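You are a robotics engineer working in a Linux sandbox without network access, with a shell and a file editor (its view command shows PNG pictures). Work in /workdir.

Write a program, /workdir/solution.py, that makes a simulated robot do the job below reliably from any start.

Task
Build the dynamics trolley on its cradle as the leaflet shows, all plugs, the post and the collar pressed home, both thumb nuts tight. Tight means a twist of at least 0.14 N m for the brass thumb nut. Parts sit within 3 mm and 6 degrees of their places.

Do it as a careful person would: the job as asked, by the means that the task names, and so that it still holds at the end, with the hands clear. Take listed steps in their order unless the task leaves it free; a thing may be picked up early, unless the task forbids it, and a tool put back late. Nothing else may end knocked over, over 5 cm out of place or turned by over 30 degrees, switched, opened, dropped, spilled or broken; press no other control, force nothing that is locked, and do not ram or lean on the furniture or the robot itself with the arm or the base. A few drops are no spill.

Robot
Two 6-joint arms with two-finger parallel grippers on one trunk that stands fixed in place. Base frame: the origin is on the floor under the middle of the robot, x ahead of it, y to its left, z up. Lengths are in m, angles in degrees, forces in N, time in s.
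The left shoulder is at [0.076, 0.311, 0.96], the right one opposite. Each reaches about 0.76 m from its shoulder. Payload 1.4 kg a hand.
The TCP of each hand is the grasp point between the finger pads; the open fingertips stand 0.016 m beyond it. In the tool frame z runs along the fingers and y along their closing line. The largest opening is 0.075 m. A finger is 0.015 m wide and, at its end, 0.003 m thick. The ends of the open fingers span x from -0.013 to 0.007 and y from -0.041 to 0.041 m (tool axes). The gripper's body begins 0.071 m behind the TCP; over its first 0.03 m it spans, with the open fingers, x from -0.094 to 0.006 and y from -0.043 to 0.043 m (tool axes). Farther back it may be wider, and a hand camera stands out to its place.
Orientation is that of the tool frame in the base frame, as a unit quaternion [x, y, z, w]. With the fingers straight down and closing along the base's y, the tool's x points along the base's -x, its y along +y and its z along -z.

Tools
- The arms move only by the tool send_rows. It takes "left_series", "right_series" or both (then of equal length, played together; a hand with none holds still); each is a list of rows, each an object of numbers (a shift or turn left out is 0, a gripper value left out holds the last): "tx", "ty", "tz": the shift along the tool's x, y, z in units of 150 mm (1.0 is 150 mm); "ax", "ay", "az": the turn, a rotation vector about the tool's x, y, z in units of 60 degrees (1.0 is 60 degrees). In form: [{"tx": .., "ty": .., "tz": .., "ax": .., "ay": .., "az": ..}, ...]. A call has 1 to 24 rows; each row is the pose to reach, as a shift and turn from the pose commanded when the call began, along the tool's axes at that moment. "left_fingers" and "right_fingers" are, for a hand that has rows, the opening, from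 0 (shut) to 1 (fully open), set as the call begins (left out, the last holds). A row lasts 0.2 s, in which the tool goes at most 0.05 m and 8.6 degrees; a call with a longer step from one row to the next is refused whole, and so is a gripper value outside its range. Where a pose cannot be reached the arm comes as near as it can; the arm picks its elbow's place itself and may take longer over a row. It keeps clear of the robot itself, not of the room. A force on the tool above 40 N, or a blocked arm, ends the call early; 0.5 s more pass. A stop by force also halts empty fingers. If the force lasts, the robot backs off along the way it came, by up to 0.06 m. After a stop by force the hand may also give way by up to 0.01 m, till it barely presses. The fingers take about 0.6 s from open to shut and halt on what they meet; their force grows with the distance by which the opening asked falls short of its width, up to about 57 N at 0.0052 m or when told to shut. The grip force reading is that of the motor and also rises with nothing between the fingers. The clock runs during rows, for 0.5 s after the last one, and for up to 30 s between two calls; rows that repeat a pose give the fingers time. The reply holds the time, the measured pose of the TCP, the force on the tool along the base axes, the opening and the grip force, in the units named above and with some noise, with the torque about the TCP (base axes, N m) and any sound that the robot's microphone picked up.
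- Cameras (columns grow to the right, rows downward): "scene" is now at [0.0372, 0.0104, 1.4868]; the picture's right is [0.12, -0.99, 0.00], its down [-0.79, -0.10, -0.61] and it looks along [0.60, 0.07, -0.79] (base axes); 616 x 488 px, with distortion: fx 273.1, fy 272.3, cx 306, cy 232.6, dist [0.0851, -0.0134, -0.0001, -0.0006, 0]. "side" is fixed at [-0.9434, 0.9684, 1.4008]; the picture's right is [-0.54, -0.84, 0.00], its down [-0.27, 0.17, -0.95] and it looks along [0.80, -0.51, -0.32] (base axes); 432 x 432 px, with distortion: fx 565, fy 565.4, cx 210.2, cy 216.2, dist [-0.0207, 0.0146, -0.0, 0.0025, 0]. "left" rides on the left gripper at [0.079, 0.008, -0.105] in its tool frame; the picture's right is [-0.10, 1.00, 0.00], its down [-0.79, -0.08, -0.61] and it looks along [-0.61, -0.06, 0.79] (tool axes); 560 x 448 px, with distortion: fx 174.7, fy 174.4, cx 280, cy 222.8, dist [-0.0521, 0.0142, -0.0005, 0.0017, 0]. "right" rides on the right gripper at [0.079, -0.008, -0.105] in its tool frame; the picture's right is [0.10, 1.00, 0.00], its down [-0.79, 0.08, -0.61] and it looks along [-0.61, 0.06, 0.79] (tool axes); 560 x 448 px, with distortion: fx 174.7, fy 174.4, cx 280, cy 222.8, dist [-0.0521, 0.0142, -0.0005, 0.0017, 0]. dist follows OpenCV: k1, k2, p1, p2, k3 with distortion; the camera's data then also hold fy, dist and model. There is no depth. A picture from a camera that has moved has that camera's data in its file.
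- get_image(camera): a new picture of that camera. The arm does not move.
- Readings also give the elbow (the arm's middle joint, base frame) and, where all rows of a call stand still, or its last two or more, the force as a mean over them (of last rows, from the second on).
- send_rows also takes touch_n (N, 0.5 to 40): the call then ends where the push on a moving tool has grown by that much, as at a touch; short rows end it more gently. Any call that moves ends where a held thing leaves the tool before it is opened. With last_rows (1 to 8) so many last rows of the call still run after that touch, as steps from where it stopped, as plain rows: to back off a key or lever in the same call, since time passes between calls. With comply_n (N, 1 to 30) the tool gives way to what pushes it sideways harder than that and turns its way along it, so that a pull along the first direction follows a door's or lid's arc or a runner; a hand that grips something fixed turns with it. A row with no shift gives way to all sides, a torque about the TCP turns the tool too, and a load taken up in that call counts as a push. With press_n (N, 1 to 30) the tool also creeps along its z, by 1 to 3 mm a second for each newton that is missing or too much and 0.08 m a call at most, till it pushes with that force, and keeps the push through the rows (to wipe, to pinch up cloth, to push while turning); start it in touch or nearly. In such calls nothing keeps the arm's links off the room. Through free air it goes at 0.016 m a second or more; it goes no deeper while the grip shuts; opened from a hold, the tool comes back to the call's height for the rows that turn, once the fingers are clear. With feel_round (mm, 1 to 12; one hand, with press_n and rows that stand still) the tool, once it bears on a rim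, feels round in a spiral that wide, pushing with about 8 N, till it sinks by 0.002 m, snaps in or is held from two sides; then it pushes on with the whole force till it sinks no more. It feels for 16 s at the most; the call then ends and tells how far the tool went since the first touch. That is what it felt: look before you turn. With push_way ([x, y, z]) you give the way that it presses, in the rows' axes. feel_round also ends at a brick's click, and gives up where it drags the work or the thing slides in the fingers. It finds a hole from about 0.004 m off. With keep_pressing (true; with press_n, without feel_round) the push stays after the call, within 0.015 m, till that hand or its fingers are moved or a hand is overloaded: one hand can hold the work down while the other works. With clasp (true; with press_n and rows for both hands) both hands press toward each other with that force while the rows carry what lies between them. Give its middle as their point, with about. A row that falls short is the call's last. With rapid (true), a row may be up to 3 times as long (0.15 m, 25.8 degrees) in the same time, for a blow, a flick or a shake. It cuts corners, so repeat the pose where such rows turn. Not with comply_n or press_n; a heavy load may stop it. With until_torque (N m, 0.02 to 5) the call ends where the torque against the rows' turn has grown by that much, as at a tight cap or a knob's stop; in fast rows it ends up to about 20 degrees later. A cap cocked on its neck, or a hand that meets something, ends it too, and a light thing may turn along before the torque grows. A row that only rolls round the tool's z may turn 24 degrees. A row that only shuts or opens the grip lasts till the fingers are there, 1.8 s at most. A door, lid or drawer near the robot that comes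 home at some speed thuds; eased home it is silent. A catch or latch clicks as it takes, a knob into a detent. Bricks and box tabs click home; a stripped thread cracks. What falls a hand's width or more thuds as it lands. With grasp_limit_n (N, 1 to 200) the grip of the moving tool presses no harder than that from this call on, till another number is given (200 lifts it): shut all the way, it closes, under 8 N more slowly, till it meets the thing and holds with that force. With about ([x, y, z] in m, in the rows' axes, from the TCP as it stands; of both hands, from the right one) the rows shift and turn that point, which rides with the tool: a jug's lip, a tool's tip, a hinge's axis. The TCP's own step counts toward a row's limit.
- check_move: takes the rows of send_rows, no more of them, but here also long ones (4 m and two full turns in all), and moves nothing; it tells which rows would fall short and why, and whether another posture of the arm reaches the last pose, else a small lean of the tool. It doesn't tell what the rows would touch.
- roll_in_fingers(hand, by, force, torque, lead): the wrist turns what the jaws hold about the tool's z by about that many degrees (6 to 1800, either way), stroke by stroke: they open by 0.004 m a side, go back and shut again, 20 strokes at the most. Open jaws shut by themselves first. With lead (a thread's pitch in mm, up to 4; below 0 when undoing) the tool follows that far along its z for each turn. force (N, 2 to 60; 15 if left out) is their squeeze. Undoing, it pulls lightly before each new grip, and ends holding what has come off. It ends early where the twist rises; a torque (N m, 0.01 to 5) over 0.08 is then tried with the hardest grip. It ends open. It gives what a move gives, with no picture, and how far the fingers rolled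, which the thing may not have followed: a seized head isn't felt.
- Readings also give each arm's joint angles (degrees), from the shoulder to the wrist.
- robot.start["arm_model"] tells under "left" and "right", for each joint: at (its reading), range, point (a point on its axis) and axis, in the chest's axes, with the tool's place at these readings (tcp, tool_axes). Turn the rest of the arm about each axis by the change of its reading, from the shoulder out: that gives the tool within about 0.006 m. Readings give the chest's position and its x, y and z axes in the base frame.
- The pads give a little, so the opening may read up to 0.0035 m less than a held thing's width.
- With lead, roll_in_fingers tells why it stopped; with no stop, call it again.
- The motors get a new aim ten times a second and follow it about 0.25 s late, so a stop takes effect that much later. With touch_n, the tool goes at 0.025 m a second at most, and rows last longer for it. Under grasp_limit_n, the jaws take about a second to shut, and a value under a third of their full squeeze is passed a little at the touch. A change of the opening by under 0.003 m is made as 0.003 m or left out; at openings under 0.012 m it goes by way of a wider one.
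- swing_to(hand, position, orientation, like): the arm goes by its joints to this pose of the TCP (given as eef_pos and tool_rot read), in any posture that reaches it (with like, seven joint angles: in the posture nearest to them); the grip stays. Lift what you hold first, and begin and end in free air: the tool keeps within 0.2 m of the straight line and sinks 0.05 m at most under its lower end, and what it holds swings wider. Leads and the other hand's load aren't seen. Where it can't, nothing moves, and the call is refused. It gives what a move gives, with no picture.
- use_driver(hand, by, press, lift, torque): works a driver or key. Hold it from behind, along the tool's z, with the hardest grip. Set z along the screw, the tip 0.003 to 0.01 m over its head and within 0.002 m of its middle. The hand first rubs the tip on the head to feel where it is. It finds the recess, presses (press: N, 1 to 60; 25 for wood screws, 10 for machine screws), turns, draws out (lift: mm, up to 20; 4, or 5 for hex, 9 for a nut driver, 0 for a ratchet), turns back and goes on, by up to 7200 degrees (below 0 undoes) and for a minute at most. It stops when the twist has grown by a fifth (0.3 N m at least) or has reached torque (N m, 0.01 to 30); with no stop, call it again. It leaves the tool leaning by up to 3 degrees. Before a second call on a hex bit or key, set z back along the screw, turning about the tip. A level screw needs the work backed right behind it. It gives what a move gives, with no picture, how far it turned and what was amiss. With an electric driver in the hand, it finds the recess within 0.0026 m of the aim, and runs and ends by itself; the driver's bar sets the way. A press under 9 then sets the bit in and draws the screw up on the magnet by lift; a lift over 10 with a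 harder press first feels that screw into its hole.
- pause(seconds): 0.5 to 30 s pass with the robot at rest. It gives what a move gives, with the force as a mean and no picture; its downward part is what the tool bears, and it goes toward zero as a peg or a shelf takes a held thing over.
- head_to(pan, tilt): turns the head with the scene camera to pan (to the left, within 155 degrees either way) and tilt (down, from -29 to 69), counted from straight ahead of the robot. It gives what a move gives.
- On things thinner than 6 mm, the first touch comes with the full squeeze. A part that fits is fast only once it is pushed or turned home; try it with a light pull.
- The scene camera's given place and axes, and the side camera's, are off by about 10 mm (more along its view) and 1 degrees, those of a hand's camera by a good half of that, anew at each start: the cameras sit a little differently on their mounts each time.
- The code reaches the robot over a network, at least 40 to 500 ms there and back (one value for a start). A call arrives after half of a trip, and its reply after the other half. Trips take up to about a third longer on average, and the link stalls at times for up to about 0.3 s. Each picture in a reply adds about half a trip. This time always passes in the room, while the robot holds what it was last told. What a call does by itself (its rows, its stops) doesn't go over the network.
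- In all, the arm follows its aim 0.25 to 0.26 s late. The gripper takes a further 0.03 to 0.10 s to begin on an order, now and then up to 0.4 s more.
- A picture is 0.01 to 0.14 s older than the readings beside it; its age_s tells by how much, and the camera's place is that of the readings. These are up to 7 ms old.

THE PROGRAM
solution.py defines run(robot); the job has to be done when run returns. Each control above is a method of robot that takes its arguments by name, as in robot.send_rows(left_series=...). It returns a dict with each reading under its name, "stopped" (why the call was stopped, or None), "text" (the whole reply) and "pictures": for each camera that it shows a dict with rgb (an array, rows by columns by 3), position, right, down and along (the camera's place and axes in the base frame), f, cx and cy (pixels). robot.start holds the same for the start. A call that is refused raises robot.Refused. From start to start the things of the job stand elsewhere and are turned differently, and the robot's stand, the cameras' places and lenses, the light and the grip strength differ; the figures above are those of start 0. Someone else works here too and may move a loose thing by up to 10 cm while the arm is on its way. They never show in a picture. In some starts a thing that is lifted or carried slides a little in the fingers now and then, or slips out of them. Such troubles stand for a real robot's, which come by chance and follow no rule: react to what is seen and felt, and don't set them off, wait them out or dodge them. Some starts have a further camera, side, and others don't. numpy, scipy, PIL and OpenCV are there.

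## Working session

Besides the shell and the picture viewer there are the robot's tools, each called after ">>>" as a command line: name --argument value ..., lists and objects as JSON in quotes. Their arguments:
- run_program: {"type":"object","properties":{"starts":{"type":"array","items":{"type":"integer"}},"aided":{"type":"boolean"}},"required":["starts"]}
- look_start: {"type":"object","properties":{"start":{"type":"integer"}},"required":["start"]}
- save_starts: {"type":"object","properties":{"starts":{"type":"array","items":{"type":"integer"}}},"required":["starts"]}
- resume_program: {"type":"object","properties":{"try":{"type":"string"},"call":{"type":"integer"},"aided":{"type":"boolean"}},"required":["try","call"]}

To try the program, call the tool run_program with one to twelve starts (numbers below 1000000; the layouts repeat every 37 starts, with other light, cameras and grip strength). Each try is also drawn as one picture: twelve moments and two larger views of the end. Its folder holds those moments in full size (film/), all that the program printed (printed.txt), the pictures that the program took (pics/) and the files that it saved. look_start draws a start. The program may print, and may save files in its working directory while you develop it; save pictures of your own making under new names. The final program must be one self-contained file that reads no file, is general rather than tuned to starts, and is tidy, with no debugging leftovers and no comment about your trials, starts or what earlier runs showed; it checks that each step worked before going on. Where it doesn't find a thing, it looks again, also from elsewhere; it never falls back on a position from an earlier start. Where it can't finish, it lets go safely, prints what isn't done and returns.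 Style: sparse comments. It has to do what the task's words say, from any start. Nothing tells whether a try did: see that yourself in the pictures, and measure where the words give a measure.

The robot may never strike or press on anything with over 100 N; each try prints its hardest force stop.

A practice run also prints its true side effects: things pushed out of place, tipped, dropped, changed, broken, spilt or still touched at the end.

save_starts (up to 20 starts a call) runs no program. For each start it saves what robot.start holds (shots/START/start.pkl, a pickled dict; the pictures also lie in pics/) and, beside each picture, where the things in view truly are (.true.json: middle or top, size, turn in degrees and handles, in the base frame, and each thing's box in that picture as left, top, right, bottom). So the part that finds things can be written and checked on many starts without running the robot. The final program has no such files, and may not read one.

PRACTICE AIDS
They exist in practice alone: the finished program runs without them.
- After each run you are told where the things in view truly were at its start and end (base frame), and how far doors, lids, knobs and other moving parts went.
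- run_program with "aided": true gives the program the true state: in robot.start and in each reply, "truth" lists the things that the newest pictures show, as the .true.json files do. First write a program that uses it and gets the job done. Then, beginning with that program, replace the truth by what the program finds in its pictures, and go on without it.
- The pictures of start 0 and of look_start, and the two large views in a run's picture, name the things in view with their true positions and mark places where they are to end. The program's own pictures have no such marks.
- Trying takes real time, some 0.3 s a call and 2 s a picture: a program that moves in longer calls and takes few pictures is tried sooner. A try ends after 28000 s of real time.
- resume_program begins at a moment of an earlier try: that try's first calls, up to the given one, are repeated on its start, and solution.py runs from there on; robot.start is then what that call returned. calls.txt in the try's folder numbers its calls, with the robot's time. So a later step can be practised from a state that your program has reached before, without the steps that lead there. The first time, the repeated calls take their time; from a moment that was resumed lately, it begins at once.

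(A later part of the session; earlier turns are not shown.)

```bash
cd /workdir && cat src/a_geom.py src/b_models.py
```

```text
"""Builds the dynamics trolley. Lengths are in mm, poses are 4 x 4 matrices."""
import bisect
import collections
import contextlib
import functools
import heapq
import itertools

import cv2
import numpy as np
from scipy.optimize import least_squares
from scipy.spatial import ConvexHull
from scipy.spatial.transform import Rotation

EX, EY, EZ = np.eye(3)
HANDS = ('left', 'right')


def at(x=0.0, y=0.0, z=0.0):
    T = np.eye(4)
    T[:3, 3] = x, y, z
    return T


def step(d):
    """The pose for a shift d[:3] and a rotation vector d[3:]."""
    T = at(*d[:3])
    T[:3, :3] = cv2.Rodrigues(np.array(d[3:], float))[0]
    return T


def rotvec(R):
    w = np.array([R[2, 1] - R[1, 2], R[0, 2] - R[2, 0], R[1, 0] - R[0, 1]]) / 2
    s, c = np.linalg.norm(w), (R[0, 0] + R[1, 1] + R[2, 2] - 1) / 2
    if s > 1e-6:
        return w * np.arctan2(s, c) / s
    return w if c > 0 else Rotation.from_matrix(R[:3, :3]).as_rotvec()


def unstep(T):
    return np.r_[T[:3, 3], rotvec(T)]


def turn(axis, degrees):
    return step(np.r_[0, 0, 0, np.asarray(axis) * np.radians(degrees)])


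def inv(T):
    out = T.copy()
    out[..., :3, :3] = np.swapaxes(T[..., :3, :3], -1, -2)
    out[..., :3, 3:] = -out[..., :3, :3] @ T[..., :3, 3:]
    return out


def apply(T, points):
    if T.ndim == 2:
        return np.asarray(points) @ T[:3, :3].T + T[:3, 3]
    return points @ np.swapaxes(T[..., :3, :3], -1, -2) + T[..., None, :3, 3]


def blend(A, B, share):
    return A @ step(unstep(inv(A) @ B) * share)


def angle(A, B):
    return np.degrees(np.linalg.norm(rotvec(A[:3, :3].T @ B[:3, :3])))


def norm(v):
    return np.linalg.norm(v, axis=-1)


def unit(v):
    return v / np.maximum(norm(v)[..., None], 1e-12)


def skew(v):
    return np.array([[0, -v[2], v[1]], [v[2], 0, -v[0]], [-v[1], v[0], 0]])


def twist_map(T):
    """Maps a small step in the frame T to a twist about the world's origin."""
    R = T[:3, :3]
    return np.block([[R, skew(T[:3, 3]) @ R], [np.zeros((3, 3)), R]])


class Solid:
    """A convex piece of one colour. Colour None hides what lies behind it.

    A shiny piece mirrors its surroundings; shade tells by how much light and shadow may change its tone."""

    def __init__(self, corners, colour, drawn=True, hard=True, shiny=False, shade=0.0):
        self.corners = np.array(corners, float)
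        self.colour, self.shiny, self.shade = colour, shiny, shade
        self.drawn = drawn and colour is not None
        self.hard = hard
        self.hull = ConvexHull(self.corners)
        eq = self.hull.equations
        self.planes = eq[np.unique(eq.round(5) + 0.0, axis=0, return_index=True)[1]]

    def edges(self):
        """Corner pairs with the normals of the two faces that meet there."""
        hull = self.hull
        for a, (simplex, others) in enumerate(zip(hull.simplices, hull.neighbors)):
            for k, b in enumerate(others):
                n, m = hull.equations[a, :3], hull.equations[b, :3]
                if a < b and n @ m < 0.9999:
                    yield simplex[k - 1], simplex[k - 2], n, m


def box(x, y, z, colour, **kw):
    """Each extent is a pair of bounds or a half width."""
    spans = [(-s, s) if np.isscalar(s) else s for s in (x, y, z)]
    return Solid(list(itertools.product(*spans)), colour, **kw)


def rod(axis, centre, span, radius, colour, tip=None, **kw):
    """A cylinder or cone along axis 0, 1 or 2; centre gives the two other coordinates."""
    a = np.linspace(0, 2 * np.pi, 32 if radius > 8 else 20, endpoint=False)
    ring = np.c_[np.cos(a), np.sin(a)]
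    ends = zip(span, (radius, radius if tip is None else tip))
    return Solid(np.vstack([np.insert(ring * r + centre, axis, h, 1) for h, r in ends]), colour, **kw)


def hole(x, y, z, radius, colour):
    return rod(2, (x, y), (z - 0.1, z + 0.05), radius, colour, hard=False)


class Shape:
    def __init__(self, *solids):
        self.solids = solids
        self.corners = np.vstack([s.corners for s in solids])
        self.low = np.array([s.corners.min(0) for s in solids])
        self.high = np.array([s.corners.max(0) for s in solids])
        self.centres = (self.low + self.high) / 2
        self.radii = norm(self.high - self.low) / 2
        self.centre = (self.low.min(0) + self.high.max(0)) / 2
        self.radius = norm(self.corners - self.centre).max()
        self.colours = np.array([s.colour or (-1, -1, -1) for s in solids], float)
        self.finish = np.array([(s.shiny, s.shade) for s in solids])
        rows, first = [], 0
        for k, s in enumerate(solids):
            for i, j, n, m in s.edges() if s.drawn else ():
                length = norm(s.corners[j] - s.corners[i])
                count = int(length / 0.9) + 1
                t = (np.arange(count) + 0.5) / count
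                rows.append(np.c_[t, np.tile(np.r_[first + i, first + j, k, length / count, n, m], (count, 1))])
            first += len(s.corners)
        rows = np.vstack(rows) if rows else np.zeros((0, 11))
        self.share, self.ends, self.owner = rows[:, :1], rows[:, 1:3].astype(int), rows[:, 3].astype(int)
        self.length, self.faces = rows[:, 4], rows[:, 5:].reshape(-1, 2, 3)
        a, b = self.corners[self.ends.T]
        self.points, self.tangents = a + (b - a) * self.share, unit(b - a)
        self._skins = {}

    def skin(self, spacing):
        """Points on the surface, for clearance checks."""
        if spacing not in self._skins:
            hard = [s for s in self.solids if s.hard]
            points = [s.corners for s in hard]
            for tri in np.vstack([s.corners[s.hull.simplices] for s in hard]):
                n = int(norm(tri - np.roll(tri, 1, 0)).max() / spacing) + 1
                points.append(np.array([(i, j, n - i - j) for i in range(n + 1) for j in range(n + 1 - i)]) / n @ tri)
            points = np.vstack(points)
            self._skins[spacing] = points[np.unique(np.round(points / spacing) + 0.0, axis=0, return_index=True)[1]]
        return self._skins[spacing]

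    def distance(self, points, limit):
        """Lower bounds of the points' distances to the shape, at most limit; negative inside."""
        out = np.full(points.shape[:-1], float(limit))
        near = ((points > self.low.min(0) - limit) & (points < self.high.max(0) + limit)).all(-1)
        if near.any():
            points, best = points[near], out[near]
            for k in np.flatnonzero((self.low - limit < points.max(0)).all(1) & (self.high + limit > points.min(0)).all(1)):
                solid = self.solids[k]
                gap = np.maximum(self.low[k] - points, points - self.high[k])
                close = np.flatnonzero(np.maximum(np.maximum(gap[:, 0], gap[:, 1]), gap[:, 2]) < best)
                if solid.hard and len(close):
                    inner = (solid.planes[:, :3] @ points[close].T + solid.planes[:, 3:]).max(0)
                    inner = np.where(inner > 0, np.maximum(inner, norm(np.maximum(gap[close], 0))), inner)
                    best[close] = np.minimum(best[close], inner)
            out[near] = best
        return out


def cast(origin, rays, bodies):
    """For each ray the first hit among (shape, pose) pairs: body, solid and colour, as lit from above."""
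    depth = np.full(len(rays), np.inf)
    body, solid = np.full((2, len(rays)), -1)
    colour = np.full((len(rays), 3), -1.0)
    for b, (shape, T) in enumerate(bodies):
        o = (origin - T[:3, 3]) @ T[:3, :3]
        c = shape.centre - o
        chosen = np.arange(len(rays))
        if c @ c > shape.radius ** 2:
            chosen = np.flatnonzero(rays @ (T[:3, :3] @ c) > np.sqrt(c @ c - shape.radius ** 2))
            if not len(chosen):
                continue
        d = rays[chosen] @ T[:3, :3]
        c = shape.centres - o
        reach = (c * c).sum(1) - shape.radii ** 2
        near = c @ d.T > np.where(reach > 0, np.sqrt(np.abs(reach)), -np.inf)[:, None]
        for k in np.flatnonzero(near.any(1)):
            planes = shape.solids[k].planes
            rate = planes[:, :3] @ d[near[k]].T
            t = -(planes[:, :3] @ o + planes[:, 3])[:, None] / np.where(rate == 0, 1e-12, rate)
            entries = np.where(rate < 0, t, -np.inf)
            enter = entries.max(0)
            i = chosen[near[k]]
            hit = (enter > 0) & (enter < np.where(rate < 0, np.inf, t).min(0)) & (enter < depth[i])
            i, light = i[hit], 0.79 + 0.28 * (planes[entries[:, hit].argmax(0), :3] @ T[2, :3])
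            depth[i], body[i], solid[i], colour[i] = enter[hit], b, k, shape.colours[k] * light[:, None]
    return body, solid, colour
GREY, WOOD, PLATE, BROWN = (140, 140, 129), (164, 129, 86), (60, 60, 60), (112, 76, 46)
BLUE, WHITE, RED, GREEN = (33, 58, 106), (212, 208, 202), (168, 45, 36), (50, 107, 62)
YELLOW, BRASS, BLACK, IRON = (185, 146, 40), (145, 113, 45), (40, 39, 41), (66, 65, 70)
STEEL, ALLOY, FINGER, WALL = (160, 157, 155), (150, 148, 152), (66, 63, 62), (220, 215, 210)
BOTH = (-1, 1)
TABLE = 740.0


def pins(*places):
    return [rod(2, p, span, 2, (215, 213, 215), tip) for p in places for span, tip in (((-7, 0), 2), ((-7, -10), 0.7))]


def room_shapes(x, y):
    """The table top and what stands around it, for a cradle at x, y."""
    top = box((x - 243, x + 555), (y - 733, y + 800), (-30, 0), GREY, drawn=False)
    others = [box((-400, 163), 420, (600, 885), (70, 68, 70), drawn=False),
              box((-500, 2500), 2500, (-10, 0), (80, 80, 82), drawn=False),
              box((x + 560, x + 570), 2500, (0, 2500), WALL, drawn=False),
              box((-500, 1300), (y - 745, y - 733), (0, 2500), WALL, drawn=False),
              box((-500, 1300), (2000, 2010), (0, 2500), WALL, drawn=False),
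              Solid([(x + d, y + s * 270, TABLE + z) for d, z in ((165, 0), (330, 0), (230, 260), (330, 260)) for s in BOTH],
                    (215, 208, 195), drawn=False),
              box((x + 25, x + 285), (y + 495, y + 780), (TABLE, TABLE + 50), None)]
    return Shape(top), Shape(*others)


def cradle_shape():
    solids = [box(147.7, 58.5, (0, 15.5), PLATE), box(130, 24.6, (15.5, 35.1), BROWN)]
    for s in BOTH:
        solids.append(box((s * 130.5, s * 138.7), 24.6, (15.5, 39.2), BROWN))
        solids += [box((s * 37.5, s * 52.6), (t * 29.5, t * 36.5), (15.5, 39.2), BROWN) for t in BOTH]
    return Shape(*solids)


def chassis_shape():
    solids = [box(130, 29, (35.1, 38.8), BLUE)]
    for s, end, shade in ((-1, WHITE, (85, 82, 76)), (1, RED, (75, 12, 12))):
        solids += [box((s * 110, s * 130), 29, (38.8, 50.7), end), box(84.6, (s * 24.1, s * 29), (38.8, 50.7), BLUE),
                   rod(2, (s * 52, 0), (38.8, 65), 8, BLUE), rod(2, (s * 52, 0), (65, 82.7), 3, STEEL),
                   box((s * 31, s * 33.3), 17.8, (38.8, 47), BLUE, drawn=False)]
        for t in BOTH:
            x, wall = s * 88 + t * 12.5, (t * 24.1, t * 29)
            solids += [box((x - 7.2, x + 7.2), 8.6, (38.8, 49.2), BLUE), hole(x, 0, 49.2, 2.7, (8, 13, 26)),
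                       hole(s * 120, t * 9, 50.7, 2.7, shade), box((s * 91.4, s * 110), wall, (38.8, 50.7), BLUE),
                       box((s * 84.6, s * 91.4), wall, (38.8, 43.7), (185, 182, 176)),
                       box((s * 13, s * 31), (t * 15.6, t * 17.8), (38.8, 47), BLUE, drawn=False)]
    return Shape(*solids)


@functools.lru_cache(64)
def hand_shape(hand, opening):
    """The gripper in its tool frame, with its camera and wrist."""
    levels = [(16, 5.8, -4.7, -0.25, 2.4), (6, 6.2, -15.6, -0.05, 3.9), (-4, 5, -23.7, 0.2, 6.5),
              (-16, 6.5, -35.4, 1.1, 8.6), (-30, 6, -47, 1.7, 15), (-50, 6.5, -80, 2, 28)]
    side = 7.8 if hand == 'left' else -7.8
    solids = [box((-94, 7), 44, (-102, -57), None), rod(2, (-44, 0), (-205, -102), 33, None),
              box((-12, 74), (side - 5, side + 5), (-120, -109), None),
              box((73, 100), (side - 13, side + 13), (-129, -106), None)]
    for s in BOTH:
        rings = [[(x, s * (opening / 2 + y), z) for x, y in ((front, face), (front, out), (back, face), (back, 0.4 * face + 0.6 * out))]
                 for z, front, back, face, out in levels]
        solids += [Solid(rings[k] + rings[k + 1], FINGER, drawn=k < 4) for k in range(5)]
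        solids.append(box((-92, 7), (s * (opening / 2 + 2), s * (opening / 2 + 29)), (-70, -50), None))
    return Shape(*solids)


@functools.lru_cache(None)
def hand_skin(hand, fine):
    """Points on the shut gripper, and the side to which each goes as it opens."""
    shape = hand_shape(hand, 20)
    frame, fingers = Shape(*shape.solids[:4]), Shape(*shape.solids[4:])
    if fine:
        tips, rest = fingers.skin(2.5), fingers.skin(6)
        points = [frame.skin(11), tips[tips[:, 2] > -6], rest[rest[:, 2] <= -6]]
    else:
        corners = np.unique(fingers.corners, axis=0)
        points = [Shape(shape.solids[0], shape.solids[3]).corners, corners[np.isin(corners[:, 2], (16, 6, -16, -50))]]
    side = np.r_[np.zeros(len(points[0])), np.sign(np.vstack(points[1:])[:, 1])][:, None] * EY
    return np.vstack(points) - 10 * side, side


def hand_points(hand, opening, fine=True):
    points, side = hand_skin(hand, fine)
    return points + side * np.asarray(opening)[..., None, None] / 2


class Kind:
    """A sort of part. holds: (pose, half sizes, axes along which the fingers may close).

    turns: how many turns about z leave it unchanged. weight is in N. shows: the least score that it has in a picture.
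    corner: the slopes along x and y with which it is lowered. poke: the opening of fingers that press on its top.
    falls: the height over its seat from which it slides home by itself.
    """

    def __init__(self, solids, holds, turns, pressed=False, weight=0.15, flips=False, shows=0.25, corner=(0, 0), poke=0, falls=2):
        self.shape = Shape(*solids)
        self.holds, self.pressed, self.weight, self.falls = holds, pressed, weight, falls
        self.round, self.flips, self.shows = turns > 2, flips, shows
        self.same = np.array([turn(EZ, 360 * k / turns) @ turn(EX, 180 * f) for f in range(1 + flips) for k in range(turns)])
        self.colour, self.corner, self.poke = solids[0].colour, np.r_[corner, 0], poke

    def rocked(self, x, y):
        """The turn that takes the corner on those sides down."""
        return step(np.r_[0, 0, 0, np.cross(EZ, self.corner * (x, y, 0))])

    def grips(self):
        return make_grips(self)


def disc(radius, height, bore, colour, shade, **kw):
    solids = [rod(2, (0, 0), (0, height), radius, colour), hole(0, 0, height, bore, shade)]
    return Kind(solids, [(at(z=height / 2), (0, radius, height / 2), 'y')], 24, **kw)


def make_kinds():
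    plug = pins((0, -9), (0, 9))
    block = [(at(0, y, 8.8), (8.7, 7.7, 8.8), 'x') for y in (-8, 8)] + [(at(z=8.8), (8.7, 15.7, 8.8), 'xy')]
    wheels = [rod(2, (0, 0), (-36.5, 36.5), 2.4, (135, 130, 128))]
    for s in BOTH:
        wheels += [rod(2, (0, 0), (s * 36.5, s * 43.8), 23, BLACK), rod(2, (0, 0), (s * 36.4, s * 43.9), 19.8, (190, 183, 172)),
                   rod(2, (0, 0), (s * 31, s * 36.5), 5, (180, 173, 162), drawn=False)]
    deck = [box(105, 27, (0, 6.2), ALLOY), rod(2, (0, 0), (6.2, 13.8), 12.8, BLACK), hole(0, 0, 13.8, 4, (12, 12, 12)),
            box((-100, -80), 20, (6.2, 11), GREEN)]
    for s in BOTH:
        deck += [hole(s * 52, 0, 6.2, 3.3, (60, 55, 52)), hole(-90, s * 9, 11, 2.5, (18, 50, 25))]
    boss = [(turn(EZ, yaw) @ at(z=10), (12.8, 0, 3.8), 'x') for yaw in range(-60, 61, 15)]
    ring = rod(2, (-14, 0), (7.9, 10.1), 8, None)
    return {
        'wheel set': Kind(wheels, [(at(z=16.5), (0, 2.4, 8), 'y'), (at(z=40.1), (0, 23, 3.6), 'y'),
                                   (at(15, 0, 40.1), (7, 10, 3.7), 'z')], 24, weight=0.4, flips=True),
        'ballast': Kind([box(30, 15, (0, 20), IRON)], [(at(z=10), (30, 15, 10), 'xy')], 2, weight=2.6, corner=(0.05, 0.1)),
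        'keeper': Kind([box(19.8, 8.6, (0, 14), YELLOW)] + pins((-12.5, 0), (12.5, 0)),
                       [(at(z=7), (19.8, 8.6, 7), 'xyz'), (at(11, 0, 7), (8.8, 8.6, 7), 'y')], 2, True),
        'tow eye': Kind([box(8.7, 15.7, (0, 17.6), WHITE, shade=0.3), ring] + plug, block, 1, True),
        'buffer': Kind([box(8.7, 15.7, (0, 17.6), RED), rod(0, (0, 9), (8.7, 18), 3.8, STEEL),
                        rod(0, (0, 9), (18, 27.3), 7.8, BLACK)] + plug, block, 1, True),
        'deck': Kind(deck, [(at(z=3.1), (15, 27, 3.1), 'y'), *boss], 1, weight=1.5),
        'nut': Kind([rod(2, (0, 0), (4, 14), 10.8, BRASS), rod(2, (0, 0), (0, 4), 7, BRASS), hole(0, 0, 14, 3.2, (45, 30, 10))],
                    [(at(z=9), (0, 10.5, 5), 'y')], 24),
        'post': Kind([rod(2, (0, 0), span, radius, (128, 124, 122), shiny=True) for span, radius in (((0, 46), 5.6), ((-13, 0), 3.8))],
                     [(at(z=30), (0, 5.6, 15), 'y')], 24, True, shows=-1),
        'brass mass': disc(24, 7, 6.5, BRASS, (110, 85, 55), weight=1, falls=10),
        'red mass': disc(24, 11, 6.5, RED, (80, 25, 20), weight=1, falls=10),
        'clip': Kind([box(9.6, 13.8, (0, 15.4), GREEN), box(14.8, 7, (12, 31.8), GREEN)] + plug,
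                     [(at(z=23), (14.8, 7, 8.8), 'xy'), (at(z=7.5), (9.6, 13.8, 7.5), 'xy')], 2, True),
        'collar': disc(12, 14, 6.4, (52, 51, 54), (20, 18, 17), pressed=True, poke=15),
        'card': Kind([box(45, 1, (0, 25.8), BLACK)] + [box((s * 20.2, s * 45), 1, (25.8, 55), BLACK) for s in BOTH],
                     [(at(32.6, 0, 42), (12.4, 1, 13), 'y'), (at(z=19), (18, 1, 6.8), 'y')], 2, falls=8),
    }


ON_ITS_WHEELS = turn(EX, 90)
BOARD = box(125, 140, (0, 22), WOOD)
BOARDS = [
    ([box((s * 60, s * 85), (76, 124), (22, 32), WOOD, drawn=False) for s in BOTH]
     + [hole(83 + s * 12.5, y, 22, 3.3, (55, 38, 20)) for s in BOTH for y in (-105, -45)],
     [('deck', at(0, 100, 32)), ('ballast', at(-60, 35, 22)), ('wheel set', at(-76, -75, 45) @ ON_ITS_WHEELS),
      ('wheel set', at(2, -75, 45) @ ON_ITS_WHEELS), ('keeper', at(83, -45, 22)), ('keeper', at(83, -105, 22))]),
    ([box(30, (110 + s * 1.5, 110 + s * 9), (22, 34), (160, 120, 78)) for s in BOTH],
     [('card', at(0, 110, 22)), ('clip', at(-85, 45, 22)), ('tow eye', at(-5, 45, 22)), ('buffer', at(65, 45, 22)),
      ('brass mass', at(-80, -25, 32)), ('brass mass', at(0, -25, 32)), ('red mass', at(80, -25, 32)),
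      ('nut', at(-85, -100, 22)), ('nut', at(-20, -100, 22)), ('collar', at(35, -100, 22)), ('post', at(85, -100, 22))]),
]
# The leaflet's steps: the part, what carries it, its place there, and its way from the first touch to that place.
STEPS = [
    ('wheel set', 'chassis', at(88, 0, 46.2) @ ON_ITS_WHEELS, 8), ('wheel set', 'chassis', at(-88, 0, 46.2) @ ON_ITS_WHEELS, 8),
    ('ballast', 'chassis', at(0, 0, 38.8), 8),
    ('keeper', 'chassis', at(88, 0, 49.2), 10), ('keeper', 'chassis', at(-88, 0, 49.2), 10),
    ('tow eye', 'chassis', at(-120, 0, 50.7), 10), ('buffer', 'chassis', at(120, 0, 50.7), 10),
    ('deck', 'chassis', at(0, 0, 65), 17.7),
    ('nut', 'chassis', at(-52, 0, 77), 5.8), ('nut', 'chassis', at(52, 0, 77), 5.8),
    ('post', 'deck', at(0, 0, 13.8), 13),
    ('brass mass', 'deck', at(0, 0, 13.8), 46), ('brass mass', 'deck', at(0, 0, 20.8), 39), ('red mass', 'deck', at(0, 0, 27.8), 32),
    ('clip', 'deck', at(-90, 0, 11), 10), ('collar', 'deck', at(0, 0, 38.8), 21),
    ('card', 'clip', at(0, 0, 15.4), 16.4),
]
```

```bash
cd /workdir && cat src/j_build.py
```

```text
class Handler(Planner):
    """Picks parts up, passes them on and lays them down."""

    def holder(self, part):
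        return part.parent if part.parent in self.hands else None

    def grip_on(self, part):
        hand = part.parent
        return Grip(hand, inv(part.local), hand.width)

    def way_out(self, hand, tool, width):
        """An opening, and the direction in which the open fingers get clear most freely."""
        options, back = [], -tool[:3, 2]
        inward = unit((hand.chain.points[0] - tool[:3, 3]) * (1, 1, 0))
        for play, way in itertools.product((PLAY, PLAY + 4, PLAY + 10), unit(np.array([EZ, EZ + back, back, back + 0.6 * inward]))):
            opening = min(max(width + play, 13), 75)
            tools = np.array([at(*way * d) @ tool for d in range(0, 46, 5)])
            gaps = self.gaps(tools, hand_points(hand.name, opening), 7)
            options.append((gaps.min() + 0.5 * gaps.mean() + 0.3 * min(hand.room(tools).min(), 8), opening, way))
        return max(options, key=lambda option: option[0])[1:]

    def let_go(self, hand):
        hand.held = None
        opening, way = self.way_out(hand, hand.pose, max(hand.width, hand.opening - PLAY))
        self.relax(hand, opening)
        self.slide(hand, at(*way * 40) @ hand.pose, 8)

    def back_off(self, hand):
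        """Leaves a part to the other hand."""
        hand.held = None
        self.relax(hand, max(hand.width + PLAY, hand.opening, 13))
        self.slide(hand, hand.pose @ at(z=-55), 8)

    def shut(self, hand, part, width, squeeze):
        self.relax(hand, 0, grasp_limit_n=squeeze)
        hand.width, hand.emptied = width, False
        for _ in range(3):
            if hand.opening > width + 1:
                self.relax(hand)
        if not self.grips_something(hand) or hand.opening > width + 2:
            raise Trouble(f'the {hand.name} fingers missed the {part.name}')

    @staticmethod
    def grips_something(hand):
        return hand.opening > hand.width - 4.5 and not (hand.emptied and hand.opening < 3)

    def close_on(self, part, grip, way, squeeze=200):
        """Lines the open fingers up short of a part, goes in along the way and shuts them."""
        hand, tool = grip.hand, part.pose @ grip.pose
        near = at(*way * ((hand.pose[:3, 3] - tool[:3, 3]) @ way)) @ tool
        self.settle(hand, near, apply(near, (0, 0, 12)), spread((1.2, 1.2, 2.5), 1.5), 3)
        self.slide(hand, tool, 6, free=False)
        if self.settle(hand, tool, apply(tool, (0, 0, 12)), spread((0.9, 0.9, 0.8), 1.5), 4) > 4:
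            raise Trouble(f'the {hand.name} fingers do not get to the {part.name}')
        self.shut(hand, part, grip.width, squeeze)
        hand.held = part

    def approach(self, part, grip):
        """Brings the open fingers close to a part that stands still and makes sure that it is there; returns their way out."""
        hand = grip.hand
        opening, way = self.way_out(hand, part.pose @ grip.pose, grip.width)
        self.travel(hand, at(*way * 45) @ part.pose @ grip.pose, opening)
        first = self.look(hand, *self.surroundings(part), part).get(part, 0)
        if first >= part.kind.shows:
            self.slide(hand, at(*way * 18) @ part.pose @ grip.pose)
        if first < part.kind.shows or self.look(hand, *self.surroundings(part), part).get(part, 1) < part.kind.shows - 0.1:
            raise Trouble(f'the {part.name} is not where it was')
        return way

    def grasp(self, part, grip, squeeze=200):
        self.close_on(part, grip, self.approach(part, grip), squeeze)
        part.loosen(spread((0.4, 0.4, 0.1), (0.3, 0.3, 1)))
        self.look(grip.hand, *self.surroundings(part), part)
        part.attach(grip.hand)
        part.loosen(spread(0.25, 0.7))
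        self.slide(grip.hand, at(z=32) @ grip.hand.pose, 6, free=False)
        part.loosen(spread((0.5, 0.1, 0.5), (0.3, 1.5, 0.3)), grip.hand.pose)

    def draw(self, card, whim):
        """Takes a card that stands too far off for a square grip: pinched lightly at its top, it swings flat to the pads."""
        poses, widths, costs, _ = card.kind.grips
        top = card.shape.high[:, 2].max()
        bites = top - apply(poses, TIPS)[..., 2].min(1)
        chosen = (bites > 7) & (bites < 11) & (poses[:, 2, 2] < -0.8) & (poses[:, 2, 3] > top)
        extra = costs[chosen] + whim * self.belief.random.random(chosen.sum())
        for pitch, side, hand in itertools.product(range(10, 46, 5), BOTH, self.hands):
            askew, width = at(z=top - 4) @ turn(EX, side * pitch) @ at(z=4 - top), 2 + 8 * np.tan(np.radians(pitch))
            stand = Stand(self, hand, card, card.pose @ askew, poses[chosen], np.full(len(extra), width + 4), 32, 0.5)
            stand.costs[stand.room < 4] = np.inf
            for i in stand.choice(extra, 3):
                flat = Grip(hand, inv(card.pose @ askew) @ stand.best(i)[1], widths[0])
                if self.plan(card, flat)[1]:
                    self.grasp(card, Grip(hand, askew @ flat.pose, width), 10)
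                    card.local = card.local @ askew
                    card.loosen(spread((1.5, 0.3, 1.5), (1, 3, 1)), hand.pose)
                    return self.shut(hand, card, flat.width, 200)
        raise Trouble('no hand gets at the card')

    def study(self, eyes, part, *others):
        """Looks at a held part and at other things, and follows the part if it has slid in the fingers."""
        hand = self.holder(part)
        if not self.grips_something(hand):
            raise Trouble(f'the {part.name} slipped out')
        for eye in eyes:
            self.look(eye, *others)
        guesses = [(part.local, spread((shift, 0.1, shift), (0.2, swing, 0.2))) for shift, swing in ((0.15, 0.4), (2, 1.5), (5, 4))]
        guesses += [(at(z=10) @ turn(EY, a) @ at(z=-10) @ part.local, spread((4, 0.1, 4), (0.2, 10, 0.2))) for a in (-20, 20, -45, 45)]
        if self.locate(part, eyes, guesses, hand.pose) < 0.15 and len(eyes) > 1 and hand.opening < 3:
            hand.emptied = True
            raise Trouble(f'the {part.name} does not show in the fingers')

    def hand_over(self, part, grip):
        giver, taker = self.holder(part), grip.hand
        pose = self.meeting(part, self.grip_on(part), grip)
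        if pose is None:
            raise Trouble(f'the hands cannot meet at the {part.name}')
        waiting, opening = pose @ grip.pose @ at(z=-45), max(grip.width + PLAY, 13)
        self.travel(giver, pose @ inv(part.local))
        if self.route(taker, taker.joints(waiting)) is None:
            self.travel(taker, waiting, opening)
            self.travel(giver, pose @ inv(part.local), shoo=False)
        self.travel(taker, part.pose @ grip.pose @ at(z=-45), opening, shoo=False)
        self.study([giver, taker], part)
        if self.hands_gap(self.grip_on(part), grip) < 1:
            raise Trouble(f'the {part.name} has slid in the fingers')
        self.slide(taker, part.pose @ grip.pose @ at(z=-22))
        self.study([giver, taker], part)
        self.close_on(part, grip, -taker.pose[:3, 2])
        part.loosen(spread(0.3, 1))
        self.look(giver, part)
        self.look(taker, part)
        part.attach(taker)
        self.back_off(giver)
        part.loosen(spread(0.3, 1))
        self.study([taker, giver], part)

    def set_down(self, part):
        """Lays a held part on a free spot of the table."""
        hand, kind = self.holder(part), part.kind
        near = self.table.shape.low[0, 0] + 55
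        spots = np.array([(near + x, y, TABLE) for x in range(0, 150, 20) for y in range(-240, 241, 30)], float)
        free = self.gaps(np.eye(4), spots[:, None] + 12 * EZ, 150, [self.table]) - kind.shape.radius
        spots = spots[np.argsort(-np.minimum(free, 40) - 0.03 * hand.side * spots[:, 1])[:8]]
        rests = [rest @ same for rest in resting_poses(kind) for same in kind.same]
        hanging = turn(EY, 180) @ part.local
        rests.append(at(*-apply(hanging, kind.shape.centre) * (1, 1, 0)) @ hanging)
        points, options = np.vstack([self.load_points(hand), hand_points(hand.name, hand.opening + PLAY)]), []
        for rest in rests:
            tool = rest @ inv(part.local)
            tool = at(z=0.5 - apply(tool, points)[:, 2].min()) @ tool
            drop = apply(tool @ part.local, kind.shape.corners)[:, 2].min()
            tools = np.array([at(*spot) @ turn(EZ, yaw) @ tool for spot in spots for yaw in range(0, 360, 20)])
            room = np.minimum(hand.room(tools), hand.room(at(z=40) @ tools))
            costs = 0.3 * drop + tool[2, 2] + 3 * (rest is rests[-1]) - 0.03 * np.minimum(room, 25)
            options += [(cost, T) for cost, T in zip(costs[room > 6], tools[room > 6])]
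        for _, tool in sorted(options, key=lambda option: option[0])[:300]:
            if self.gaps(tool, points, 12, [self.table]) >= 12:
                self.travel(hand, at(z=35) @ tool)
                self.slide(hand, tool, 5, free=False)
                part.attach(self.table)
                return self.let_go(hand)
        raise Trouble(f'there is no room to lay the {part.name} down')


class Fitter(Handler):
    """Sets held parts into their seats."""

    def watch(self, hand, part, tool):
        """Takes the free hand's camera to where it sees the seat from another side; returns that hand."""
        other, point = self.other(hand), apply(tool @ part.local, part.shape.centre)
        self.send(other, [other.aim], 13)
        tools, sights, lengths = self.viewpoints(other, point, 130, 0.03)
        own = unit(point - (tool @ hand.mount)[:3, 3])
        merits = norm(np.cross(sights, own)) * norm(sights[:, :2]) ** 0.5 / lengths
        points = apply(tools, np.vstack([hand_points(other.name, other.opening, False), (-44, 0, -150), (-44, 0, -200)]))
        merits *= (other.side * (points[..., 1] - point[1])).min(1) > -45
        for q in (hand.q, hand.joints(tool)):
            merits *= hand.shape.distance(apply(inv(hand.pose_at(q)), points), 25).min(1) >= 25
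            merits *= norm(points[:, :, None] - hand.spheres(q)[8:]).min((1, 2)) > 70
        bodies, found = self.bodies(), []
        wanted = [bodies.index(b) for b in self.family(part.carrier) + [part]]
        for k in np.argsort(-merits)[:min(np.count_nonzero(merits), 300)]:
            q = other.joints(tools[k])
            if (all(norm(sights[k] - sights[j]) > 0.15 for _, j in found)
                    and all(self.arms_gap(other, q, p, 22) >= 22 for p in (hand.q, hand.joints(tool)))
                    and self.clearance(other, [q], 20)[0] >= 20):
                scene = [(b.shape, tools[k] if b is other else b.pose) for b in bodies]
                outline = Outline(other.picture, tools[k] @ other.camera.local, scene, wanted)
                mine = outline.body == wanted[-1]
                near = ~mine & (norm(outline.points - point) < 60)
                found.append((merits[k] * np.sqrt(mine.sum() * near.sum()) * lengths[k] ** 0.5, k))
                if len(found) == 10:
                    break
        for _, k in sorted(found, reverse=True):
            path = self.route(other, other.joints(tools[k]), 0)
            if path:
                self.follow(other, path)
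                return [other]
        return []

    def offset(self, part):
        """The part's shift off its seat along the world's axes, and its angle to it."""
        seats = part.carrier.pose @ part.place @ part.kind.same
        seat = seats[np.argmax((seats[:, :3, :3] * part.pose[:3, :3]).sum((1, 2)))]
        turned = rotvec(seat[:3, :3].T @ part.pose[:3, :3])
        return part.pose[:3, 3] - seat[:3, 3], np.degrees(norm(turned[:2] if part.kind.round else turned))

    def height(self, part):
        return self.offset(part)[0][2]

    def is_started(self, part):
        shift, degrees = self.offset(part)
        return norm(shift[:2]) < 3 and degrees < 12 and shift[2] < part.travel - 2.3

    def is_home(self, part):
        shift, degrees = self.offset(part)
        return norm(shift[:2]) < 4 and degrees < 6 and shift[2] < (1.5 if part.kind.pressed else 3)

    def release(self, part):
        hand = self.holder(part)
        part.attach(part.carrier)
        self.let_go(hand)

    def insert(self, part):
        """Carries a held part to its seat and works it in; returns the hands that have it in view."""
        hand, grip = self.holder(part), self.grip_on(part)
        stand = Stand(self, hand, part, part.carrier.pose @ part.place, grip.pose[None], np.array([grip.width]), part.travel + 10, 1, True)
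        cost, tool = stand.best(0)
        if cost == np.inf:
            raise Trouble(f'the {part.name} cannot be set in with this grip')
        part.place = inv(part.carrier.pose) @ tool @ part.local
        self.travel(hand, at(z=part.travel + 17) @ tool)
        eyes = [hand] + self.watch(hand, part, tool)
        # The seat is felt for sideways, at one distance from the shoulder after another.
        outward = unit(((tool @ part.local)[:3, 3] - hand.chain.points[0]) * (1, 1, 0))
        places = np.arange(-4, 4.1, 0.1)
        odds = np.exp(-0.5 * (places / 1.7) ** 2)
        self.study(eyes, part, *self.family(self.cradle))
        for k in range(8):
            if part.kind.corner.any():
                self.tip_in(part, eyes, 6.5 + k // 2)
            else:
                self.lower(part, eyes if k % 3 == 0 else [], at(*places[odds.argmax()] * outward), np.eye(4))
                odds *= 1 - 0.9 * np.exp(-0.5 * ((places - outward @ self.offset(part)[0]) / 0.65) ** 2)
                self.sweep(part)
            if self.has_entered(part):
                if part.kind.pressed:
                    return self.press_home(part)
                if self.lower_home(part):
                    return eyes
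            self.lift_off(part)
        raise Trouble(f'the {part.name} does not go in')

    def feelers(self, part, way=(0, 0)):
        """Joint moves that take a held part 1 mm up, to the side and along, each of which can be made while it rests on something."""
        J, joints = self.holder(part).jacobian((part.carrier.pose @ part.place)[:3, 3]), np.eye(6)
        up = joints[1] / J[2, 1]
        options = [(joints[j] - up * J[2, j]) * sign for j in (2, 3) for sign in BOTH]
        along = max((move for move in options if J[:2] @ move @ way >= 0),
                    key=lambda move: norm(J[:2] @ move) / (abs(move[1]) * (1 if move[1] * up[1] < 0 else 4) + 0.1))
        moves = np.array([up, joints[0] / norm(J[:2, 0]), along / norm(J[:2] @ along)])
        return moves, moves[1:] @ J[:2].T

    def sink(self, part, height):
        """Brings a held part to a height with the shoulder alone, which does not go astray at a touch."""
        hand = self.holder(part)
        change = self.feelers(part)[0][0] * (height - self.height(part))
        self.follow(hand, [hand.q + change / 2, hand.q + change], free=False)

    def lift_off(self, part):
        hand = self.holder(part)
        if self.height(part) < part.travel - 7:
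            self.slide(hand, at(z=part.travel - self.height(part)) @ hand.pose, 4, free=False)
        self.sink(part, part.travel + 7 + 4 * part.kind.corner.any())
        part.loosen(spread((0.2, 0.05, 0.2), (0.1, 0.5, 0.1)), hand.pose)

    def lower(self, part, eyes, shift, lean):
        """Lines a part up, shifted and leant against its seat, and lowers it till it bears."""
        hand, up, hover = self.holder(part), self.feelers(part)[0][0], 6 + 2 * part.kind.corner.any()

        def ready():
            touching = at(z=part.travel) @ shift @ part.carrier.pose @ part.place @ lean @ inv(part.local)
            return hand.pose_at(hand.nearest(touching) + hover * up)

        self.slide(hand, ready(), 5, free=False)
        if eyes:
            self.study(eyes, part, *self.family(self.cradle))
        tool = ready()
        self.settle(hand, tool, (tool @ part.local)[:3, 3], spread((0.55, 0.55, 1.8), 1.0), 6)
        self.sink(part, part.travel - 4.5)

    def has_dropped(self, part):
        return self.height(part) < part.travel - 5

    def sweep(self, part, span=2.8):
        """Bears lightly on a part and draws it to both sides with the first joint alone, till it drops."""
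        hand, (moves, ways) = self.holder(part), self.feelers(part)
        bearing = self.push_aim(hand, -2 * EZ, part.pose[:3, 3])
        start = place = ways[0] @ self.offset(part)[0][:2]
        for way in BOTH:
            lead = place + 2.5 * way
            while span - way * place > 0.4 and abs(lead - place) < 11 and not self.has_dropped(part):
                lead += way * np.clip(span - way * place, 1.2, 2.5)
                aim = bearing + (lead - start) * moves[1]
                self.send(hand, [(hand.aim + aim) / 2, aim])
                place = ways[0] @ self.offset(part)[0][:2]

    def tip_in(self, part, eyes, span, strokes=8):
        """Lowers a block with one corner low and draws it from side to side and along, till the walls stop that corner."""
        hand, seat = self.holder(part), part.carrier.pose @ part.place
        along = self.feelers(part)[1][1]
        ahead = np.copysign(1, along @ seat[:2, :2])
        self.lower(part, eyes, at(*-2.2 * seat[:2, :2] @ ahead), part.kind.rocked(*ahead))
        moves, ways = self.feelers(part, along)
        start, drag, lag = ways[1] @ self.offset(part)[0][:2], 3.0, 0.0
        for k in range(1, strokes + 1):
            if self.height(part) < part.travel - 4.5:
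                break
            way = (-1) ** k
            goal = np.array([2.8 * way, start + span * k / strokes])
            gap = goal - ways @ self.offset(part)[0][:2]
            change = np.array([-5, gap[0] + way * drag, max(gap[1] + lag, 0)]) @ moves
            self.send(hand, [hand.q + hand.bias + change + np.sign(change) * hand.friction(hand.q)] * 2)
            gap = goal - ways @ self.offset(part)[0][:2]
            drag, lag = np.clip(drag + 0.6 * way * gap[0], 0, 12), np.clip(lag + 0.6 * gap[1], -2, 8)

    def gauge(self, part):
        """The height of a held part over its seat, from a picture, since a load bends the arm beyond its readings.

        It is infinite if the part is beside the seat."""
        hand, saved = self.holder(part), self.belief.save()
        hand.loosen()
        self.look(hand, *self.family(self.cradle))
        shift = self.offset(part)[0]
        self.belief.restore(saved)
        return shift[2] if norm(shift[:2]) < 4 + 2 * part.kind.corner.any() else np.inf

    def has_entered(self, part):
        self.push(self.holder(part), -(6 if part.kind.pressed else 2.5) * EZ, part.pose[:3, 3])
        return self.height(part) < part.travel - 2 and self.gauge(part) < part.travel - 2.3

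    def slide_home(self, part):
        self.slide(self.holder(part), at(z=-1) @ part.carrier.pose @ part.place @ inv(part.local), 4, free=False)

    def lower_home(self, part):
        """Takes a loose part that has entered down to its seat; returns whether it got there."""
        hand = self.holder(part)
        for again in (False, True):
            self.slide_home(part)
            if again:
                self.sweep(part)
            self.push(hand, -3 * EZ, part.pose[:3, 3])
            if self.gauge(part) < part.kind.falls + 0.5:
                self.relax(hand)
                return True
        return False

    def press_home(self, part):
        hand = self.holder(part)
        other = self.other(hand)
        if self.height(part) > 7:
            self.slide_home(part)
        if np.abs(other.q - other.home).max() > 0.1:
            self.travel(other, other.home, shoo=False)
        self.press(hand, part, part.pose[:3, 3])
        if not part.snapped:
            part.loosen(spread((0.7, 0.2, 1.5), (0.3, 2, 0.3)), hand.pose)
            self.study([hand], part, *self.family(self.cradle))
            if not self.is_started(part):
                raise Trouble(f'the {part.name} has come out of its seat')
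        return [hand]

    def press(self, hand, part, point):
        """Pushes down on a part, ever harder, till it snaps home."""
        outward = unit((point - hand.chain.points[0]) * (1, 1, 0))

        def is_borne(force):
            # The arm counts as blocked when its aim lies too deep; a push that leans outward needs less depth.
            aim = self.push_aim(hand, force, point)
            depth = unstep(inv(hand.chain.pose(hand.q)) @ hand.chain.pose(aim))
            return norm(depth[:3]) < 215 and np.degrees(norm(depth[3:])) < 35 and hand.chain.room(aim, 19) > 1

        with contextlib.suppress(Trouble):
            for size in (11, 15, 19, 22, 25, 28):
                force = next(filter(is_borne, [size * (slant * outward - EZ) for slant in (0, 0.12, 0.25, -0.15)]), None)
                if force is None or part.snapped or norm(hand.force) > 33:
                    break
                self.push(hand, force, point)
        for size in (1.5, 0):
            self.push(hand, -size * EZ, point)

    def poke(self, part, choice):
        """Presses a part that stands in its seat home with the fingertips."""
        top = (part.carrier.pose @ part.place)[:3, 3] + part.kind.shape.high[:, 2].max() * EZ
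        opening, options = part.kind.poke, []
        leans = np.array([turn(EZ, yaw) @ turn(EY, 180 - lean) for yaw in range(0, 360, 15) for lean in range(-60, 61, 10)])
        ends = apply(leans, TIPS)
        lowest = np.where(np.abs(ends[:, :1, 2] - ends[:, 1:, 2]) < 1, ends.mean(1), ends[np.arange(len(ends)), ends[..., 2].argmin(1)])
        leans[:, :3, 3] = top - lowest
        for hand in self.hands:
            room = np.minimum(hand.room(leans), hand.room(at(z=30) @ leans))
            tools, room = leans[room > 0], room[room > 0]
            if len(tools):
                gaps = self.gaps(tools, hand_points(hand.name, opening), 5, [part])
                costs = 2 * tools[:, 2, 2] - 0.05 * np.minimum(room, 20) - 0.2 * gaps + 0.002 * norm(top - hand.chain.points[0])
                costs += 0.1 * np.abs(hand.joints(tools)[:, 5]) + 0.5 * choice * self.belief.random.random(len(costs))
                options += [(cost, hand, T) for cost, T in zip(costs[gaps > 1.5], tools[gaps > 1.5])]
        if not options:
            raise Trouble(f'no fingertip gets at the {part.name}')
        _, hand, tool = min(options, key=lambda option: option[0])
        self.travel(hand, at(z=self.height(part) + 30) @ tool, 25)
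        self.look(hand, *self.family(self.cradle))
        top_now = apply(part.pose, part.kind.shape.high[:, 2].max() * EZ)
        tool, point = at(*top_now - top) @ tool, apply(inv(tool), top)
        up = np.eye(6)[1] / hand.jacobian(top_now)[2, 1]
        ready = hand.pose_at(hand.nearest(tool) + 6 * up)
        self.slide(hand, ready, 6, opening=opening)
        self.settle(hand, ready, apply(ready, point), spread((0.8, 0.8, 2), 2.5), 4)
        self.follow(hand, [hand.q - 5 * up, hand.q - 10 * up], free=False)
        self.press(hand, part, apply(hand.pose, point))
        self.slide(hand, at(z=35) @ hand.pose, 8, free=False)
        self.relax(hand, 25)
        return hand

    def review(self, part, eyes):
        """Looks how a part has come to rest at its seat; returns how well it shows."""
        self.chassis.loosen(spread((0.3, 0.3, 0.05), (0.05, 0.05, 0.2)))
        for eye in eyes:
            self.look(eye, *self.surroundings(part))
        guesses = [(part.local, spread((0.7, 0.7, 1.5), 2)), (part.place, spread(0.5, 1)), (part.local, spread(4, 8))]
        return self.locate(part, eyes, guesses)

    def confirm(self, part, eyes):
        """Sees that a part which has been let go is home, and presses it again if it has not snapped."""
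        score = 1 if part.snapped else self.review(part, eyes)
        for choice in range(2):
            if part.kind.pressed and not part.snapped and self.is_started(part):
                hand = self.poke(part, choice)
                score = 1 if part.snapped else self.review(part, [hand])
        if part.kind.pressed:
            home = part.snapped or self.is_home(part) and score > part.kind.shows
        else:
            home = self.is_home(part) or score < 0.3
        if not home:
            raise Trouble(f'the {part.name} is not home')
        part.put(part.carrier, part.place, spread(0.4, 0.5))
        part.seated = True
```

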